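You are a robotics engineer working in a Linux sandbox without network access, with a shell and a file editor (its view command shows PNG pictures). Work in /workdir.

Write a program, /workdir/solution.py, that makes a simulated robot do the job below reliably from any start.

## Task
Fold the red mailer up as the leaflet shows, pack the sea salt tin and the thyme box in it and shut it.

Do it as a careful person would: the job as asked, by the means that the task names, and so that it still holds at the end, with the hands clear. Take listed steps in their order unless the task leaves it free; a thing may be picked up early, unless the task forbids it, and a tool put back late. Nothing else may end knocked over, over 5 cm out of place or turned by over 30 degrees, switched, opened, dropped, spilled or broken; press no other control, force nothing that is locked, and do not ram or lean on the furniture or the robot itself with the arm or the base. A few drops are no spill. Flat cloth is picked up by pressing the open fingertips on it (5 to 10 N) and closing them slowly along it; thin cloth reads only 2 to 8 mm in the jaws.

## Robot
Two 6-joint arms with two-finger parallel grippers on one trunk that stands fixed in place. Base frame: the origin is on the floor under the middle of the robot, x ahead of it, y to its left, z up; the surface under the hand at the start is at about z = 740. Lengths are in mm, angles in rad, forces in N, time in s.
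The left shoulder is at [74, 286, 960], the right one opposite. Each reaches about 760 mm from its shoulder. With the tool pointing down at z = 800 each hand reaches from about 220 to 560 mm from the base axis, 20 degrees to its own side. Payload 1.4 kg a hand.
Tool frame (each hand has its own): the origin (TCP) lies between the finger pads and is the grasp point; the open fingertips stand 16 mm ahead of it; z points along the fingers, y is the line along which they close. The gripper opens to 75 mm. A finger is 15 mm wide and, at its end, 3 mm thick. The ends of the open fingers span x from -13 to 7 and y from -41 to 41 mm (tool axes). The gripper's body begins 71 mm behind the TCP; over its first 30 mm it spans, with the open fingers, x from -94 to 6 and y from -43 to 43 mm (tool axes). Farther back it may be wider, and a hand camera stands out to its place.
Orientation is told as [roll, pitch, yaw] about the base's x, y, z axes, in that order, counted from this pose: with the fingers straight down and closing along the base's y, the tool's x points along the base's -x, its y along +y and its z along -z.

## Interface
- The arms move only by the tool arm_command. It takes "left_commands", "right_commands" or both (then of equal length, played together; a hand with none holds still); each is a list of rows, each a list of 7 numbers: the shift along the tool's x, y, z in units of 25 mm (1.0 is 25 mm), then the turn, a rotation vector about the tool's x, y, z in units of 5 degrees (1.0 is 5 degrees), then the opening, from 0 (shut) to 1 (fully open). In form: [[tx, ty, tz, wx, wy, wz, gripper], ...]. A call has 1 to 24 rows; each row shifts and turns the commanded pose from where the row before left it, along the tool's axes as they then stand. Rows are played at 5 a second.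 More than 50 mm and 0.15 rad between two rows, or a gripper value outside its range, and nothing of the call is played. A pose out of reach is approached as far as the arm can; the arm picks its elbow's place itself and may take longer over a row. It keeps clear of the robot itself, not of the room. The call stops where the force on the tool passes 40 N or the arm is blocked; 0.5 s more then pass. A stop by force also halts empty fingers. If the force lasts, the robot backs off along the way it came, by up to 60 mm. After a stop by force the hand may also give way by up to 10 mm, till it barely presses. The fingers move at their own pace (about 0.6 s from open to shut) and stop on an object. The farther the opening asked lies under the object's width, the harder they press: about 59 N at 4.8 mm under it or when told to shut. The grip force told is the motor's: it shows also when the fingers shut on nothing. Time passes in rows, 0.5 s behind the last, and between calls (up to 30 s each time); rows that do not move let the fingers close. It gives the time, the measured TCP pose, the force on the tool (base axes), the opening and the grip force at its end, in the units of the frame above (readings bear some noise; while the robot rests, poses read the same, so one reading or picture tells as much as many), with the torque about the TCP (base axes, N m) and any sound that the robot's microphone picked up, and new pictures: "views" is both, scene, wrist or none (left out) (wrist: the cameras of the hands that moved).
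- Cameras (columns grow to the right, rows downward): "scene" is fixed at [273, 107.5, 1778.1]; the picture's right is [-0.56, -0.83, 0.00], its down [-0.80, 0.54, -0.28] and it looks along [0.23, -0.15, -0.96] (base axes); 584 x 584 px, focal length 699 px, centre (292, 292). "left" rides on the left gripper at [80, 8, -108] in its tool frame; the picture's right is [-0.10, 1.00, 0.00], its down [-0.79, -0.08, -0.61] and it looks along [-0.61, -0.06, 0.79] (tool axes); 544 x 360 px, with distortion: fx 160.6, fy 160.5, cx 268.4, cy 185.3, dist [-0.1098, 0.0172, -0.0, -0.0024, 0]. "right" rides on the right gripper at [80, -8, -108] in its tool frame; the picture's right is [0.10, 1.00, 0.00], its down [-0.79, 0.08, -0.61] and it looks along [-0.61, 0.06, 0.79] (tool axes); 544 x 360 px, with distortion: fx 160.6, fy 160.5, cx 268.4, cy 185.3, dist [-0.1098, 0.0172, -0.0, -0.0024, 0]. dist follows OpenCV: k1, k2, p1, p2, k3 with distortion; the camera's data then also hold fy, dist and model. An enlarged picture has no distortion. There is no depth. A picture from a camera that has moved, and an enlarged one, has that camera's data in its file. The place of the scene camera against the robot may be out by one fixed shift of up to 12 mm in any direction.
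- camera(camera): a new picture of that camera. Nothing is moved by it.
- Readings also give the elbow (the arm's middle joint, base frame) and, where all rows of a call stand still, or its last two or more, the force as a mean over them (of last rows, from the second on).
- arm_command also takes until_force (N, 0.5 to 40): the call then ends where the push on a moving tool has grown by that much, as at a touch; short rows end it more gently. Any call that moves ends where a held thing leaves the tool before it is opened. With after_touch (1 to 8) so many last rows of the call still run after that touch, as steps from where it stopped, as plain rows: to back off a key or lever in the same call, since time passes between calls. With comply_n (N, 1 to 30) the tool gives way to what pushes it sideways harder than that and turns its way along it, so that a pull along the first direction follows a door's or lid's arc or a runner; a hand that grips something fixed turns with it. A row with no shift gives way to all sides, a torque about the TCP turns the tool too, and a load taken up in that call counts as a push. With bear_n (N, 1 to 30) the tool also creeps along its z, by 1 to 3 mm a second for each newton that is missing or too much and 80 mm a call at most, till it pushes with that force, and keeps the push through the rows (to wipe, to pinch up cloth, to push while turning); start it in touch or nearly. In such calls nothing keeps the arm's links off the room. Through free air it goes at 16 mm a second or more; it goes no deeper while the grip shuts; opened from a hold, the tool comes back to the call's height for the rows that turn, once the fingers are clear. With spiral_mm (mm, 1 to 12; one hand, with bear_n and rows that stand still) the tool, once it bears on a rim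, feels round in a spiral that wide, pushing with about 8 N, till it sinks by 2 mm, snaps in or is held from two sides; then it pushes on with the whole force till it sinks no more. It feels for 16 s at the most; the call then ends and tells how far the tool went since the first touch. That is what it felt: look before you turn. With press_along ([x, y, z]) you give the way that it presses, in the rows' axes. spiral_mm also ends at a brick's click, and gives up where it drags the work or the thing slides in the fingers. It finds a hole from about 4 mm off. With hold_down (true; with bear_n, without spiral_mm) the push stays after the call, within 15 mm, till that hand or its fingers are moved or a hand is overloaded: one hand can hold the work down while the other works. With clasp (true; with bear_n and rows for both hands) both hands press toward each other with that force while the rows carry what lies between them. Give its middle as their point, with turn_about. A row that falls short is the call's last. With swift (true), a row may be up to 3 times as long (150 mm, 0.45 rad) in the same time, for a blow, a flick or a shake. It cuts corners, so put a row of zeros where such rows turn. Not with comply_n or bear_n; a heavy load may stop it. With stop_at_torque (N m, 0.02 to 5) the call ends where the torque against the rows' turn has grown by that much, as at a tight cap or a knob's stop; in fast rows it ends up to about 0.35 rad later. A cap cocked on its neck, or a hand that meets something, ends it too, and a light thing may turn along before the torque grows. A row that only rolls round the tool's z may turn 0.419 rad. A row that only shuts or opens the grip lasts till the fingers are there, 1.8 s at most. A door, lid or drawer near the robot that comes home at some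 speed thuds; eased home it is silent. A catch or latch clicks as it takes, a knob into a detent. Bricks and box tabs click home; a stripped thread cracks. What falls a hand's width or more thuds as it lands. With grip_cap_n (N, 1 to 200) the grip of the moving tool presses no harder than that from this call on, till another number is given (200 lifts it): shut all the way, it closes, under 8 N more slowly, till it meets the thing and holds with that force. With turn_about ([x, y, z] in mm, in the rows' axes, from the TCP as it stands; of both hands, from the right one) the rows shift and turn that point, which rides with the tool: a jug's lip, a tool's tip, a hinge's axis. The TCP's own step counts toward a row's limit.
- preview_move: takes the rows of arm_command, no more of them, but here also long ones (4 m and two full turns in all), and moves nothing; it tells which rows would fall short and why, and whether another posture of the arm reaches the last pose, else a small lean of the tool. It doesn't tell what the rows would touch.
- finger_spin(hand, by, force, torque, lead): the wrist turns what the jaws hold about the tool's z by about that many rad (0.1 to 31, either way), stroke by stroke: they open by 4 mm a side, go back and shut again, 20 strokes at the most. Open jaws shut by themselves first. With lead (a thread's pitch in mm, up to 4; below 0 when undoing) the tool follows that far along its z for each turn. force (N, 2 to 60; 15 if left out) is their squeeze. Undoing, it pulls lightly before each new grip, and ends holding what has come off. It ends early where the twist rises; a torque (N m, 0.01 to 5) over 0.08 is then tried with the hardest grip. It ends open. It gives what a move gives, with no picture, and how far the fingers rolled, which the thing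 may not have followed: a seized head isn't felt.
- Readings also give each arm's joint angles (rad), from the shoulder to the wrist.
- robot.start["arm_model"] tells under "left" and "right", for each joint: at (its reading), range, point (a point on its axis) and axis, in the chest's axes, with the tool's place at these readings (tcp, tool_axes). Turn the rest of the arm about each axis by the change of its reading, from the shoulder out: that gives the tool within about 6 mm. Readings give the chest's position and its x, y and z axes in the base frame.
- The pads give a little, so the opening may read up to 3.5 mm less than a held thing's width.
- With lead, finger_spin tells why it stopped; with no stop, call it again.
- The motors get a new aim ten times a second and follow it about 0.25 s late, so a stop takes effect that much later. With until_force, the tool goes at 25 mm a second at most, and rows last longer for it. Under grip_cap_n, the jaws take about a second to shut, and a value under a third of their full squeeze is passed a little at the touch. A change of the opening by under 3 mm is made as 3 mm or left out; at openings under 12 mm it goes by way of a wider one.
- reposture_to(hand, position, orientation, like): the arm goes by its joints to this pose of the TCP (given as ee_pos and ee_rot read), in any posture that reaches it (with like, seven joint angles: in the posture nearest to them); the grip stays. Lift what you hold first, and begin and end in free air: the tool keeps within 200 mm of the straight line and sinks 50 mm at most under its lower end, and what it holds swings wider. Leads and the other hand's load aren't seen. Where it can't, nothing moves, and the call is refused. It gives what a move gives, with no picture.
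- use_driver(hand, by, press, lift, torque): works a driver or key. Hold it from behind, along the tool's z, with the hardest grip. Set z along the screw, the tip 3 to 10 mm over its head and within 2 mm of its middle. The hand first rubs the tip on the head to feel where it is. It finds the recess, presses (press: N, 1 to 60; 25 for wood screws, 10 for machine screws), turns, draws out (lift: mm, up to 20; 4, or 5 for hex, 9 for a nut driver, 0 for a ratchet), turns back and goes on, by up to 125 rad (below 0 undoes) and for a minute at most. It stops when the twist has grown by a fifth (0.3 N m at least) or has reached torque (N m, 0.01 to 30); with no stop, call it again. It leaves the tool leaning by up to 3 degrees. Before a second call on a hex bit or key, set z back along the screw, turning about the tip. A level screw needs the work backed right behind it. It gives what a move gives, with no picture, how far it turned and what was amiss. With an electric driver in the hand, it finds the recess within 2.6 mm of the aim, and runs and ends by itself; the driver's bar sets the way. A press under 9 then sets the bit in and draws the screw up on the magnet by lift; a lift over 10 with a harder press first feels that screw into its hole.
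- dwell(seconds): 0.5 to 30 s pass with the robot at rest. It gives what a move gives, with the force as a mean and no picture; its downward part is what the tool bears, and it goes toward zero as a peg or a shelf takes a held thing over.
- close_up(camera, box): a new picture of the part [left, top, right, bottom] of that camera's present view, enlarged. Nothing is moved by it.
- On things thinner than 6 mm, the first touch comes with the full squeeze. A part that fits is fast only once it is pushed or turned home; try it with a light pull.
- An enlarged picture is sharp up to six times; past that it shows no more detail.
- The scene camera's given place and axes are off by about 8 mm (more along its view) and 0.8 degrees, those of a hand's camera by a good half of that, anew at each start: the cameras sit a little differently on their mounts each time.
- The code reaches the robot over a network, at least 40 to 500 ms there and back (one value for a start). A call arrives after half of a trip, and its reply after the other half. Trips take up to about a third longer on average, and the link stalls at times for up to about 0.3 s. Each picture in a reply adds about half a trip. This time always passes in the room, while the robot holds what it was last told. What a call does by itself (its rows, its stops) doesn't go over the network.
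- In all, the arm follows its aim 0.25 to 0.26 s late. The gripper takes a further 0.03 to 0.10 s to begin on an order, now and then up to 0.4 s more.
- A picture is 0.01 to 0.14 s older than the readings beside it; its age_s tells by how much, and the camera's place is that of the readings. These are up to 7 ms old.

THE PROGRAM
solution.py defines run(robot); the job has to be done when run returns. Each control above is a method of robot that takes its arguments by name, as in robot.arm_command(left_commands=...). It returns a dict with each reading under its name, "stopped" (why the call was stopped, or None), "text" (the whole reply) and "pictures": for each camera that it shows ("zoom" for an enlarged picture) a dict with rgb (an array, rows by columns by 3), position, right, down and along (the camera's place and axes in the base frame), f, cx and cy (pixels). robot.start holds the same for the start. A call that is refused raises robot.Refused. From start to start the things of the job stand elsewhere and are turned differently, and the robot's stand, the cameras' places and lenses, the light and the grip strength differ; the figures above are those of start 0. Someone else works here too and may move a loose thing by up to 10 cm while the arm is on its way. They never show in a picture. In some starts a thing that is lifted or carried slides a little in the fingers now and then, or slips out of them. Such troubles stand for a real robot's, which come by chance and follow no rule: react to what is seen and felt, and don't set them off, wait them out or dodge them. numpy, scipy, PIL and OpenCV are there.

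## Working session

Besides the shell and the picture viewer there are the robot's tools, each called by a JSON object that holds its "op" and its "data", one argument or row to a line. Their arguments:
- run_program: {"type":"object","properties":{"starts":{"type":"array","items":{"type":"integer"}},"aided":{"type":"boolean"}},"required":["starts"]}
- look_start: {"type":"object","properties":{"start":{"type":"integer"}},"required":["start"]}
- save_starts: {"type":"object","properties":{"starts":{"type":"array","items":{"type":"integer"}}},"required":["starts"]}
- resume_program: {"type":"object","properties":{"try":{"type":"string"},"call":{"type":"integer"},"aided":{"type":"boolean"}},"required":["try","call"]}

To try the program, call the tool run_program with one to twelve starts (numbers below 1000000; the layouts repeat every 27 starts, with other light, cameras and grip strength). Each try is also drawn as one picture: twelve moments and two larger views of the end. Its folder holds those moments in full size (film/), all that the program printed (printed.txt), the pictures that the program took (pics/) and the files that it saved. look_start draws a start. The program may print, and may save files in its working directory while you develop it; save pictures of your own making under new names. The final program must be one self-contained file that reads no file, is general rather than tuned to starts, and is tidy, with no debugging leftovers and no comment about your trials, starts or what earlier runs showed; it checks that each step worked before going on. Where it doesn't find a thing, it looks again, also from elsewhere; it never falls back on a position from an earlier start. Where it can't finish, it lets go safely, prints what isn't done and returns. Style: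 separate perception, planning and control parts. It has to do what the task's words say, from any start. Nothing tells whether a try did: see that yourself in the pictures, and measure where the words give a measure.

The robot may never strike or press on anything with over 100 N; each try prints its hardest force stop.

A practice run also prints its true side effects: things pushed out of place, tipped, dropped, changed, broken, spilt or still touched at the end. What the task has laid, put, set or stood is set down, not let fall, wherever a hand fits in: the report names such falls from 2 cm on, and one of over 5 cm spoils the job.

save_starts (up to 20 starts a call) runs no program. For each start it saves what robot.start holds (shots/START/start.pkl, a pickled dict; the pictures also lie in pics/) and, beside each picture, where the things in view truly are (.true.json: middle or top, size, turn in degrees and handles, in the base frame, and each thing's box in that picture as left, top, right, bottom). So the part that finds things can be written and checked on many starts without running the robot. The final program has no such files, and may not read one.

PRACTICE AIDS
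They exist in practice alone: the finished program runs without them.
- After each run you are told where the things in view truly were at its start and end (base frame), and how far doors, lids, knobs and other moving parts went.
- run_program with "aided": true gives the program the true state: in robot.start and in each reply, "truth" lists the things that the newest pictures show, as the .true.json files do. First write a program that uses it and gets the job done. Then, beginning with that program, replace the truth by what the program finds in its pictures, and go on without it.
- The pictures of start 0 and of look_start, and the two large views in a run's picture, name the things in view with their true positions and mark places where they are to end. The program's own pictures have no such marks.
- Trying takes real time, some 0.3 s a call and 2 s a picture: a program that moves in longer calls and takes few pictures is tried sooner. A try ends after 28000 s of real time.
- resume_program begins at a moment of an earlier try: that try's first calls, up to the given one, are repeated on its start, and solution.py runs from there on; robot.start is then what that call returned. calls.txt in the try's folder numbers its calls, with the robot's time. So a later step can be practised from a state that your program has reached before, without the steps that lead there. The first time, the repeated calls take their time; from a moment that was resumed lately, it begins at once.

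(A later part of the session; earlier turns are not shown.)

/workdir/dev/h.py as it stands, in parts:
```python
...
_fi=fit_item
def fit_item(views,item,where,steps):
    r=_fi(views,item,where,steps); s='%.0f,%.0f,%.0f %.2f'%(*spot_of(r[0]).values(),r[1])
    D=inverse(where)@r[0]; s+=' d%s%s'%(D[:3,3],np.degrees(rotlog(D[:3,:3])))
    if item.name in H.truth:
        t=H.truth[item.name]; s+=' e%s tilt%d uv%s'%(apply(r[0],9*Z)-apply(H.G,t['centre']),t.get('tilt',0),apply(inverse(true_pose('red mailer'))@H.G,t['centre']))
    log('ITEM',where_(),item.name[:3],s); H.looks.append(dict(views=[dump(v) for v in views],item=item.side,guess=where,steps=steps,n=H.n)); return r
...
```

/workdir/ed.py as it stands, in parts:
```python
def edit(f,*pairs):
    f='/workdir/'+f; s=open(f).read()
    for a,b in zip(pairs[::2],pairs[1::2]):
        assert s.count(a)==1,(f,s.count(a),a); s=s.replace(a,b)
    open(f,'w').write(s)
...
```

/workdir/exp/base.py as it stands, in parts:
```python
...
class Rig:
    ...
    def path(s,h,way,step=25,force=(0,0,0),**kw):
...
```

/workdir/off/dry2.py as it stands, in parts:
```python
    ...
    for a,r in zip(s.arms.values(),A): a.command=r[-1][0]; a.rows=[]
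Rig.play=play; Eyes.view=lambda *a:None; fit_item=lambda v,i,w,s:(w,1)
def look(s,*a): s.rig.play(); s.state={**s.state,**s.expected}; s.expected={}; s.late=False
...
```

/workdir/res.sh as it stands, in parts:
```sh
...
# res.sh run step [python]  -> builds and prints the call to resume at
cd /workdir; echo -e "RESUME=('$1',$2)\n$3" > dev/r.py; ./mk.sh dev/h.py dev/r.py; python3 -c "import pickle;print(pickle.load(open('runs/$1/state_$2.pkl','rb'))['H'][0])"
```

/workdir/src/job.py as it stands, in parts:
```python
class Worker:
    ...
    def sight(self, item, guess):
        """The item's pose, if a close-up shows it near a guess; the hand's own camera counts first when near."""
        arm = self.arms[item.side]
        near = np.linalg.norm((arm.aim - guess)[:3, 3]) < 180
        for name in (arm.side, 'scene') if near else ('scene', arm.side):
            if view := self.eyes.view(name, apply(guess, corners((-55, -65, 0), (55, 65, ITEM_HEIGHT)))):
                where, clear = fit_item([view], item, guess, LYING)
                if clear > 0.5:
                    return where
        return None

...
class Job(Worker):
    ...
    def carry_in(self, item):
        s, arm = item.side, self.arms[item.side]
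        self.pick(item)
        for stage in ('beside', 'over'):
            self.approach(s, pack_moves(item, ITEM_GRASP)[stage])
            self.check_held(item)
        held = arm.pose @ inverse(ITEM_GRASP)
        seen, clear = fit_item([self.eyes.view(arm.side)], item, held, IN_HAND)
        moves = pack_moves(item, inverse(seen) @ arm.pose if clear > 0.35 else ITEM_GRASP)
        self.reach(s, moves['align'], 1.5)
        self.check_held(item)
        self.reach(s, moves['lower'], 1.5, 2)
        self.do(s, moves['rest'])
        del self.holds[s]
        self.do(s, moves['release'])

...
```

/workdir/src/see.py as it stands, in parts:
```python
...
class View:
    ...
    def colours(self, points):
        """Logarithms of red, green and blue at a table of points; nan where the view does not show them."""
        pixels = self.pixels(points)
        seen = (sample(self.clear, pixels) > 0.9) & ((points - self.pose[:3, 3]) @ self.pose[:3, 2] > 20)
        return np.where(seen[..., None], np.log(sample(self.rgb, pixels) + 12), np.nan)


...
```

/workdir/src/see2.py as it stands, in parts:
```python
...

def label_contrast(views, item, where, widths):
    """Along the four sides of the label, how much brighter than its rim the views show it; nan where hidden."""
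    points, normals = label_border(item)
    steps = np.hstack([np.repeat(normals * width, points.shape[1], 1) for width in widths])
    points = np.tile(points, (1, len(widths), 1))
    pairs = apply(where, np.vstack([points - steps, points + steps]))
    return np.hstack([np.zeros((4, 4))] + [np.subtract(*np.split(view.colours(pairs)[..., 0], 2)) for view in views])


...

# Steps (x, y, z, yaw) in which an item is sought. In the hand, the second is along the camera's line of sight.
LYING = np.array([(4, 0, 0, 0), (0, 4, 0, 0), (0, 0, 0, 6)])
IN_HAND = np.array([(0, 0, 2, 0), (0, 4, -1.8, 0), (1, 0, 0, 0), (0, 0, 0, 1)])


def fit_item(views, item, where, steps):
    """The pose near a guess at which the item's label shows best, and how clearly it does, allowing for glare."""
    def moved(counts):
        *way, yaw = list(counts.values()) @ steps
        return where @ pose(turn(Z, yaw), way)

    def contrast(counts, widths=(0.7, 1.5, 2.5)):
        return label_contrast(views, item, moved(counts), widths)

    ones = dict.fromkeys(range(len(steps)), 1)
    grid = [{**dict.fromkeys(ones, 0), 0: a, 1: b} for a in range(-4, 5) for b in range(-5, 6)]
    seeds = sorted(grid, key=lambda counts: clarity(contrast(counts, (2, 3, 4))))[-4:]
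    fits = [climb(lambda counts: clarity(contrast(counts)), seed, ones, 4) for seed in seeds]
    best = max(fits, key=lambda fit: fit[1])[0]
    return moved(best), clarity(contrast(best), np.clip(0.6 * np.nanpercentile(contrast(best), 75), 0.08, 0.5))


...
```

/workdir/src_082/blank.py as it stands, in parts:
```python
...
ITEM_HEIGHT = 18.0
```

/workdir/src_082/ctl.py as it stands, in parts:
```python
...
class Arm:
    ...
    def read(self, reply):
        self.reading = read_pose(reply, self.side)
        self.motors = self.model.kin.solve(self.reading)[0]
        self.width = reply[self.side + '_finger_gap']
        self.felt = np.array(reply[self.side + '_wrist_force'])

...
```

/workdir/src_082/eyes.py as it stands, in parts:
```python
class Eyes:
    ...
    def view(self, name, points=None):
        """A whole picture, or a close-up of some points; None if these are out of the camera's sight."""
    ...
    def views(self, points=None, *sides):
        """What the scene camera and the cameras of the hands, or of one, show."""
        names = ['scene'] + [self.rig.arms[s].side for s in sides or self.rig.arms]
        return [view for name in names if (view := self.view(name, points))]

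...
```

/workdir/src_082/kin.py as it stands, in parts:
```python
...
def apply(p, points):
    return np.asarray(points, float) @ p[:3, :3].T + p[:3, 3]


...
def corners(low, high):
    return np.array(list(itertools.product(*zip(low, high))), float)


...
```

View /workdir/pics/m.png

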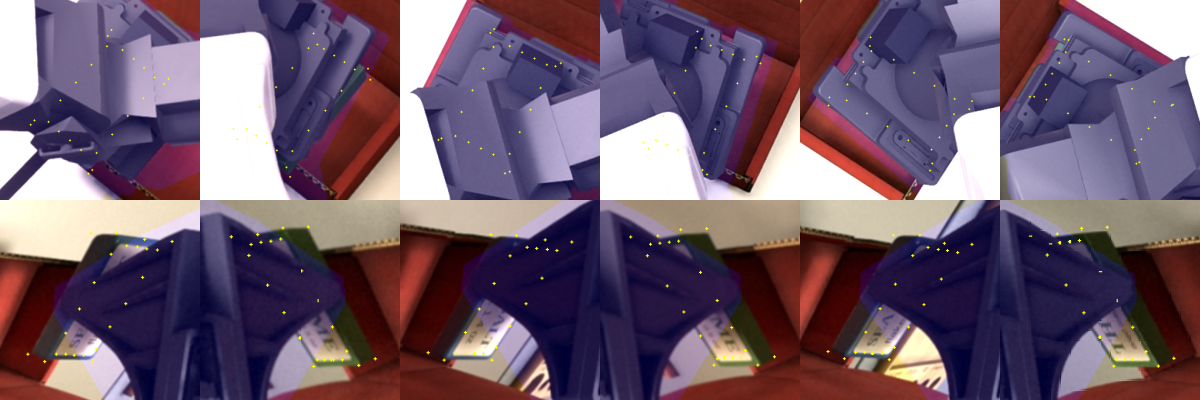

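```bash
cd /workdir && python3 - <<'EOF'
import sys; sys.path.insert(0,'/workdir')
from ed import *
edit('src/see2.py', "def label_contrast(view, item, where, widths):\n    \"\"\"Along the four sides of the label, how much brighter than its rim a view shows it; nan where it is hidden.",
"def label_contrast(views, item, where, widths):\n    \"\"\"Along the four sides of the label, how much brighter than its rim the views show it; nan where hidden.",
"    return np.hstack([np.zeros((4, 4)), np.subtract(*np.split(view.colours(pairs)[..., 0], 2))])",
"    return np.hstack([np.zeros((4, 4))] + [np.subtract(*np.split(view.colours(pairs)[..., 0], 2)) for view in views])",
"def fit_item(view, item,", "def fit_item(views, item,", "label_contrast(view, item, moved", "label_contrast(views, item, moved")
edit('src/job.py', "fit_item(view, item, guess, LYING)", "fit_item([view], item, guess, LYING)", "fit_item(self.eyes.view(arm.side), item,", "fit_item([self.eyes.view(arm.side)], item,")
edit('dev/h.py', "def fit_item(view,item,where,steps):\n    views=[view]; r=_fi(view,item,where,steps);", "def fit_item(views,item,where,steps):\n    r=_fi(views,item,where,steps);")
EOF
cat > /tmp/t2.py <<'EOF'
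__name__='x'; exec(open('/workdir/off/ih2.py').read())
S=dict(y=np.array([(.5,0,0,0),(0,3,0,0)]),yz=np.array([(0,0,1.5,0),(0,3,0,0),(1,0,0,0),(0,3,-1.35,0)]),los=IN_HAND)
for keys in (['z','o'],['o'],['z'])[int(sys.argv[1])::2]:
  for n,steps in S.items():
    E=np.array([[*(g[:3,:3].T@(apply(w,9*Z)-t)),c] for V,it,g,t in K for w,c in [fit_item([V[k] for k in keys],it,g,steps)]])
    print(keys,n,E.mean(0),E.std(0),'|y|',np.percentile(np.abs(E[:,1]),[50,75,90,95,100]),np.sort(E[:,3])[:3],flush=True)
EOF
python3 /tmp/t2.py 0 & python3 /tmp/t2.py 1; wait
```

```text
['o'] y [-1.2   1.43 -0.27  0.4 ] [2.83 2.23 2.1  0.06] |y| [ 1.61  2.38  3.04  4.88 11.61] [0.21 0.31 0.33]
['z', 'o'] y [-0.5   1.02 -0.27  0.58] [1.09 2.36 2.1  0.1 ] |y| [1.64 2.59 4.74 5.87 6.28] [0.34 0.35 0.4 ]
['o'] yz [-0.11  1.77 -1.3   0.41] [1.88 1.71 1.72 0.05] |y| [1.87 2.56 3.63 4.05 6.74] [0.33 0.34 0.34]
['z', 'o'] yz [-0.32  1.26 -0.39  0.65] [1.03 1.81 0.87 0.05] |y| [1.53 2.31 2.87 3.77 7.11] [0.49 0.52 0.52]
['o'] los [-0.14  1.79 -1.45  0.41] [2.67 1.72 2.05 0.06] |y| [1.84 2.72 3.49 4.63 6.58] [0.31 0.33 0.34]
['z', 'o'] los [-0.26  1.03 -0.4   0.65] [0.97 2.04 1.02 0.05] |y| [1.7  2.15 2.83 3.42 8.39] [0.49 0.51 0.53]
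['z'] y [ 0.02  1.04 -0.27  0.57] [1.25 5.27 2.1  0.09] |y| [ 2.75  5.7   6.99 11.34 17.55] [0.32 0.35 0.35]
['z'] yz [-0.2   1.16  0.04  0.64] [1.03 3.81 1.4  0.04] |y| [ 2.12  3.4   5.97  9.31 11.42] [0.51 0.57 0.58]
['z'] los [-0.39  0.56  0.12  0.64] [1.08 3.65 1.36 0.05] |y| [ 2.25  3.3   5.47  8.3  10.61] [0.49 0.49 0.58]
```

```bash
cd /workdir && python3 - <<'EOF'
import sys; sys.path.insert(0,'/workdir')
from ed import *
edit('src/see2.py', "In the hand, the second is along", "In the hand, the last is along", "IN_HAND = np.array([(0, 0, 2, 0), (0, 4, -1.8, 0), (1, 0, 0, 0), (0, 0, 0, 1)])", "IN_HAND = np.array([(0, 0, 1.5, 0), (0, 3, 0, 0), (1, 0, 0, 0), (0, 3, -1.35, 0)])\nROUND_ITEM = corners((-55, -65, 0), (55, 65, ITEM_HEIGHT))")
edit('src/job.py', "apply(guess, corners((-55, -65, 0), (55, 65, ITEM_HEIGHT)))", "apply(guess, ROUND_ITEM)",
"fit_item([self.eyes.view(arm.side)], item,", "fit_item(self.eyes.views(apply(held, ROUND_ITEM)), item,", "clear > 0.35", "clear > 0.42")
edit('off/dry2.py', "Eyes.view=lambda *a:None;", "Eyes.view=lambda *a:None; ")
EOF
grep -n -B9 -A7 "STOP" runs/082_start30/log.txt | cut -c1-150 | sed 's/^[0-9]*[-:]//' | head -18; echo; awk '/STEP 11/{f=1} /STEP 12/{f=0} f' runs/082_start30/log.txt | cut -c1-170 | grep -v withdraw
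```

```text
[49 90]    pick:26 r m2,-2,-1 g47 F0,-1,-5
[50 92]    put_aside:2 r m0,-1,0 g47 F3,-8,2
[51 96]    put_aside:2 r m-7,0,3 g75 F0,-2,-4
[52 96] ITEM put_aside:2 thy 523,-273,-87 0.81 d[ 0.5 -5.   0. ][0. 0. 0.] e[ 1.9 -0.7  0. ] tilt0 uv[310.6 259.6   9. ]
[53 99]     r m0,3,0 g47 F6,-8,-1
[53 99] STEP 3 break the creases
[54 103]    bring_blank:9 l m3,1,1 g0 F-1,1,3 r m0,0,0 g0 F2,1,3
[55 104]    bring_blank:9 l m0,0,-1 g0 F0,1,4
[58 104] LOOK bring_blank:10 s186/188 l176/183 r121/123 @395,113,-112 t-0 e-0.3,0.1,0.0 T0
[59 104]    slide:9 STOP stopped in row 20 (left hand): the force on the tool passed its limit at 40 N (the readings are from
[59 104] ## 3!bring_blank:stopped in row 20 (left hand): force at 40 N (the readings a
[60 128]    withdraw:10 l m1,4,3 g20 F1,0,-3
[61 130]    withdraw:13 l m-4,0,-4 g0 F9,-8,-2
[62 134]    withdraw:10 r m-5,4,1 g20 F-1,0,-3
[63 136]    withdraw:13 r m-1,2,-3 g0 F4,-8,-1
[64 137]    complete:10 l m-3,-1,-3 g0 F7,-6,-1 r m-2,1,-2 g0 F3,-7,0
[67 137] LOOK complete:10 s242/243 l263/268 r215/218 @396,55,-114 t-0 e0.2,0.1,-0.3 T0

[280 531] STEP 11 raise the outer walls
[281 538]    lift_side:5 r m2,-1,-1 g0 F-4,-4,5
[282 539]    lift_side:5 r m1,2,1 g0 F-5,-4,4
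[283 541]    lift_side:6 r m1,1,-1 g0 F4,6,-6
[284 546]    lift_side:7 r m5,-2,0 g0 F4,-4,1
[285 547]    lift_side:7 r m0,-2,-4 g0 F5,-6,3
[286 548]    lift_side:7 r m0,-2,-5 g0 F2,-7,4
[287 552]    lift_side:8 r m0,8,3 g0 F-3,-7,2
[288 554]    lift_side:9 r m-4,8,3 g0 F1,-8,0
[291 554] LOOK lift_side:9 s179/263 l89/125 r173/269 @399,-1,-90 t17 e-1.1,-1.4,-0.3 T0 bk=94(78) Ro=25(47) Li=10(20) Ri=11(22) Lfe=-21(-12) Rfe=89(95)
[291 554] ## 11#2
[292 560]    lift_side:5 r m2,-1,0 g0 F-3,-5,4
[293 561]    lift_side:6 r m2,-1,0 g0 F4,5,-5
[294 567]    lift_side:7 r m7,-3,-3 g0 F4,-4,0
[295 568]    lift_side:7 r m2,-3,-6 g0 F6,-7,3
[296 569]    lift_side:7 r m1,-2,-6 g0 F1,-7,5
[297 573]    lift_side:8 r m1,7,3 g0 F-4,-6,2
[298 574]    lift_side:9 r m-4,7,3 g0 F0,-8,0
[301 574] LOST lift_side:9 s178/265 l88/126 r166/277 @400,-1,-90 t16 e-0.5,-0.5,-0.2 T0 bk=94(78) Ro=16(50) Li=11(20) Ri=15(22) Lfe=-21(-12) Rfe=89(95)
[304 574] LOST lift_side:9 s176/260 l88/125 r161/268 @400,-1,-90 t16 e-0.4,-0.6,-0.1 T0 bk=94(78) Ro=16 Li=10(20) Ri=11(22) Lfe=-21(-12) Rfe=89(95)
[304 574] ## 11!lift_side:the mailer was lost from sight
[309 596]    complete:10 l m-2,-3,-3 g0 F2,-10,-2 r m-1,-3,-2 g0 F0,-2,3
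[312 596] LOST complete:10 s176/282 l199/258 r149/284 @400,-1,-90 t13 e-0.4,-0.7,0.7 T0 ft=80(88) bk=91(78) Ro=22(49) Li=15(20) Ri=17(22) Lfe=-16(-12) Rfe=89(95)
[315 596] LOOK complete:10 s220/345 l221/291 r197/309 @400,-2,-90 t11 e-0.0,-0.2,0.8 T0 ft=95 bk=90 Ro=20(49) Li=16(20) Ri=17(22) Lfe=-17(-12) Rfe=89(95) Rbe=84(89)
[315 596] ## 11#3
[316 606]    hold_front:7 l m-1,-3,0 g35 F1,7,-2
[317 607]    hold_front:7 l m-1,-2,1 g35 F-4,-6,1
[318 608]    hold_front:7 l m-1,-1,-1 g35 F-5,-7,1
[321 608] LOST hold_front:7 s191/276 l94/138 r153/279 @400,-1,-90 t13 e-0.5,-0.6,0.6 T0 ft=84(88) bk=91(78) Li=13(20) Ri=24(22) Lfe=-17(-12) Rfe=89(95)
[324 608] LOOK hold_front:7 s184/270 l93/121 r158/262 @400,-1,-90 t13 e-0.2,-0.6,0.7 T0 ft=83(88) bk=91(78) Ri=28(22) Rfe=89(95)
[325 613]    hold_front:8 l m-4,-8,-4 g35 F-2,1,3
[326 614]    hold_front:8 l m0,0,-1 g35 F-4,-5,2
[327 617]    hold_front:9 l m2,4,1 g3 F-3,-3,2
[328 619]    hold_front:11 l m1,1,1 g3 F-1,-6,1
[329 620]    hold_front:11 l m1,1,2 g3 F0,-6,2
[330 621]    hold_front:11 l m0,0,1 g3 F0,-7,3
[331 622]    hold_front:13 l m-1,2,2 g3 F2,-1,20
[334 622] LOOK hold_front:13 s179/261 l88/116 r162/267 @398,3,-89 t18 e-0.3,-0.7,0.2 T0 ft=90(90) bk=95(78) Ro=15 Li=11(20) Ri=29(22) Lfe=-20(-12) Rfe=89(95)
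[335 627]    lift_side:5 r m2,0,0 g0 F-3,-5,4
[336 628]    lift_side:5 r m0,1,0 g0 F-5,-5,4
[337 630]    lift_side:6 r m1,0,0 g0 F4,5,-6
[338 635]    lift_side:7 r m4,-2,-6 g0 F7,-6,5
[339 636]    lift_side:7 r m1,0,-4 g0 F3,1,6
[340 640]    lift_side:8 r m0,9,3 g0 F-2,-7,2
[341 642]    lift_side:9 r m-2,0,2 g0 F1,-10,-1
[344 642] LOOK lift_side:9 s170/259 l77/114 r160/224 @397,3,-89 t19 e-0.7,-0.9,0.3 T0 bk=96(78) Ro=48(51) Rt=0(7) Li=10(20) Ri=24(23) Lfe=-21(-12) Rfe=89(95) Rbe=84(91)
```

```bash
cd /workdir && wc -l src/*.py
```

```text
  120 src/arm.py
  101 src/blank.py
  162 src/ctl.py
   75 src/eyes.py
  627 src/job.py
  139 src/kin.py
  491 src/plan.py
  284 src/see.py
  119 src/see2.py
 2118 total
```

```bash
cd /workdir && cat src/eyes.py src/ctl.py
```

```text
class Eyes:
    """Takes pictures, and knows where each camera truly is."""

    SCENE_SPREAD = [7] * 3 + [12] * 3

    def __init__(self, rig):
        self.rig = rig
        self.hands = {arm.side: arm for arm in rig.arms.values()}
        self.lenses = rig.robot.start['pictures']
        self.scene_errors = np.zeros(6)

    def locate_scene(self):
        camera = camera_pose(self.lenses['scene']) @ nudge(self.scene_errors)
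        return camera, nudge_effects(camera)

    def locator(self, name, picture=None):
        if name == 'scene':
            return self.locate_scene
        arm = self.hands[name]
        motors = arm.model.kin.solve(camera_pose(picture) @ inverse(arm.model.mount))[0] if picture else arm.motors
        return functools.partial(arm.model.camera, motors, arm.sense, arm.force, arm.at)

    def view(self, name, points=None):
        """A whole picture, or a close-up of some points; None if these are out of the camera's sight."""
        self.rig.play()
        if points is None:
            picture = self.rig.ask('camera', camera=name)['pictures'][name]
        else:
            size = np.array(self.lenses[name]['rgb'].shape[1::-1])
            pixels = project(self.lenses[name], apply(inverse(self.locator(name)()[0]), points))
            low, high = np.clip(pixels.min(0) - 15, 0, size), np.clip(pixels.max(0) + 15, 0, size)
            if (high - low).min() < 35:
                return None
            picture = self.rig.ask('close_up', camera=name, box=[int(n) for n in (*low, *high)])['pictures']['zoom']
        solids = [solid for arm in self.hands.values() for solid in arm.model.solids(arm.pose, arm.width)]
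        slack = 1 + np.linalg.norm(self.hands[name].force) / 6 if name in self.hands else 1
        return View(name, picture, self.locator(name, picture), solids, slack)

    def views(self, points=None, *sides):
        """What the scene camera and the cameras of the hands, or of one, show."""
        names = ['scene'] + [self.rig.arms[s].side for s in sides or self.rig.arms]
        return [view for name in names if (view := self.view(name, points))]

    def align(self, name, views, state):
        """Set an arm's joint offsets roughly, so that the mailer's outline covers the red in its camera's views."""
        errors, views = self.hands[name].model.errors, [view for view in views if view.name == name]

        def score(offsets):
            errors[list(offsets)] = list(offsets.values())
            for view in views:
                view.pose = view.locate()[0]
            return overlap(views, state)

        steps = {3: 32, 4: 32, 5: 32, 0: 16, 1: 16}
        score(climb(score, dict.fromkeys(steps, 0), steps, 3)[0])

    def calibrate(self, views):
        """Fit the errors of arms and cameras to views of the flat blank. Gives its state, if all views agree."""
        unknown = {name: (arm.model.errors, ArmModel.MEAN, ArmModel.SPREAD) for name, arm in self.hands.items()}
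        unknown['scene'] = self.scene_errors, np.zeros(6), self.SCENE_SPREAD
        guess = search_mailer(views[:3], FLAT)
        guess = climb(functools.partial(overlap, views[:1]), guess, {'x': 8, 'y': 8, 'yaw': 2}, 2)[0]
        for name in self.hands:
            self.align(name, views, guess)
        spreads = {**dict.fromkeys(FREEDOMS, 0.01), 'x': 30, 'y': 30, 'yaw': 10, **dict.fromkeys(HINGES, 0.1)}
        state, tally = fit_mailer(views, guess, guess, spreads, (24, 20, 16, 12, 8, 6, 4, 3, 2, 2), unknown)
        if (tally[:, 0] + 10 > 0.55 * tally[:, 1]).all() and tally[:, 0].sum() > 0.75 * tally[:, 1].sum():
            for arm in self.hands.values():
                arm.aim = arm.pose
            return state
        for errors, mean, _ in unknown.values():
            errors[:] = mean
        return None


# ---------------------------------------------------------------- control

SLIP = re.compile(r'row (\d+).*left the tool')


class Trouble(Exception):
    """Something did not go as planned."""


def steps_between(a, b, length, angle):
    return int(max(np.linalg.norm(a[:3, 3] - b[:3, 3]) / length,
                   np.linalg.norm(rotlog(a[:3, :3].T @ b[:3, :3])) / angle)) + 1


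def pace(a, b, count):
    """The shares of a move at which its rows end: even, but shorter as the hand comes down to the counter."""
    top, bottom = apply(a, TIP)[2] - COUNTER, apply(b, TIP)[2] - COUNTER
    shares = [0.0]
    while shares[-1] < 1 - 1e-6:
        height = top + (bottom - top) * shares[-1]
        shares.append(shares[-1] + min(1 / count, max(4, height / 4) / max(top - bottom, 1)))
    return np.array(shares[1:]) / shares[-1]


def within_limits(poses, plan):
    """The plan with each step that is too long for one row cut up."""
    out = []
    for step in plan:
        count = max(steps_between(a, b, 47, 0.145) for a, (b, _) in zip(poses, step))
        out += [[(blend(a, b, k / count), gap) for a, (b, gap) in zip(poses, step)] for k in range(1, count)] + [step]
        poses = [b for b, _ in step]
    return out


class Arm:
    """Turns true poses and forces of one hand into rows, making up for the joints' friction and softness."""

    def __init__(self, side, start):
        self.side = side
        self.model = ArmModel(side, start)
        self.rows = []
        self.sense = np.zeros(6)
        self.force, self.at = np.zeros(3), TIP
        self.gap = STROKE
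        self.read(start)
        self.restart()

    def read(self, reply):
        self.reading = read_pose(reply, self.side)
        self.motors = self.model.kin.solve(self.reading)[0]
        self.width = reply[self.side + '_finger_gap']
        self.felt = np.array(reply[self.side + '_wrist_force'])

    def restart(self):
        """Go on from the measured pose, as the robot does after a stop."""
        self.command = self.reading
        self.sense, self.trim, self.force = np.zeros(6), np.zeros(6), np.zeros(3)
        self.aim = self.pose

    @property
    def pose(self):
        return self.model.true_pose(self.motors, self.sense, self.force, self.at)

    def to(self, goal=None, gap=None, force=(0, 0, 0), at=TIP, step=30.0, rows=1):
        """Queue a straight move; gap and force change evenly along it, or at once if it is to have no rows."""
        goal = self.aim if goal is None else goal
        gap = self.gap if gap is None else gap
        force, at = np.asarray(force, float), np.asarray(at, float)
        last = self.model.nearest(self.aim, self.at)
        for share in pace(self.aim, goal, max(rows, steps_between(self.aim, goal, step, 0.11))) if rows else ():
            q = self.model.nearest(blend(self.aim, goal, share, at), at)
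            self.sense = np.clip(self.sense + (q - last) * 700, -1, 1)
            self.trim = self.trim * np.exp(-np.abs(q - last).max() / 0.3)
            last = q
            order = self.model.order(q + self.trim, self.sense, self.force + (force - self.force) * share,
                                     self.at + (at - self.at) * share)
            self.queue(self.model.off_the_stand(order), self.gap + (gap - self.gap) * share)
        self.aim, self.gap, self.force, self.at = goal, gap, force, at
        return self

    def queue(self, command, gap):
        self.rows.append((command, gap))

    def row(self, command, gap):
        """The robot's row from the pose last asked for to the next."""
        change = inverse(self.command) @ command
        self.command = command
        return [*(change[:3, 3] / 25).tolist(), *(np.degrees(rotlog(change[:3, :3])) / 5).tolist(),
                float(np.clip(gap / STROKE, 0, 1))]

    def miss(self):
        """How far the tool's working point is from its aim."""
        return apply(self.pose, self.at) - apply(self.aim, self.at)

    def correct(self, gain=0.8):
        """Queue a row that takes up what the joints lack of the aim."""
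        q = self.model.nearest(self.aim, self.at)
        lack = q - self.model.joints(self.pose)[0]
        turning = (lack * self.sense < 0.7 * np.abs(lack)) & (np.abs(lack) > 0.004)
        self.sense = np.where(turning, 0.85 * np.sign(lack), self.sense)
        self.trim = self.trim + lack * np.where(turning, 0.4 * gain, gain)
        return self.to(force=self.force, at=self.at)


class Rig:
    """Both arms and the link to the robot."""

    def __init__(self, robot):
        self.robot = robot
        self.arms = {-1: Arm('left', robot.start), 1: Arm('right', robot.start)}
        self.clicks = 0

    def play(self, **options):
        """Send the queued moves of both arms together."""
        busy = [arm for arm in self.arms.values() if arm.rows]
        count = max((len(arm.rows) for arm in busy), default=0)
        plan = [[arm.rows[min(k, len(arm.rows) - 1)] for arm in busy] for k in range(count)]
        for arm in busy:
            arm.rows = []
        while plan:
            plan = within_limits([arm.command for arm in busy], plan)
            rows = {arm.side + '_commands': [arm.row(*step[n]) for step in plan[:24]] for n, arm in enumerate(busy)}
            reply = self.ask('arm_command', **rows, **options)
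            if any(int(lack) > 25 for lack in re.findall(r'short by (\d+)', reply['text'])):
                raise Trouble('a pose was out of reach')
            if slip := SLIP.search(reply['stopped'] or ''):
                self.take_up([arm for arm in self.arms.values() if arm not in busy])
            plan = plan[min(int(slip[1]), len(plan) - 1) if slip else 24:]

    def take_up(self, idle):
        """A stop lets both arms go slack: those that stood still push again as they did."""
        for arm in self.arms.values():
            arm.rows = [(mix(arm.reading, arm.command, k / 4), arm.gap) for k in range(1, 5) if arm in idle]
            arm.command = arm.reading
        self.play()

    def ask(self, control, **arguments):
        """Call one of the robot's controls, and note the readings and sounds that come back."""
        try:
            reply = getattr(self.robot, control)(**arguments)
        except self.robot.Refused as refusal:
            raise Trouble(refusal) from None
        self.clicks += sum(line.count('click') for line in reply['text'].splitlines() if line.startswith('heard'))
        for arm in self.arms.values():
            if arm.side + '_ee_pos' in reply:
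                arm.read(reply)
        if reply.get('stopped') and not SLIP.search(reply['stopped']):
            for arm in self.arms.values():
                arm.restart()
            raise Trouble(reply['stopped'])
        return reply

    def settle(self, *arms, within=1.5, tries=4):
        """Play, then correct until the hands are at their aims."""
        self.play()
        for _ in range(tries):
            off = [arm.correct() for arm in arms if np.linalg.norm(arm.miss()) > within]
            if not off:
                break
            self.play()
```

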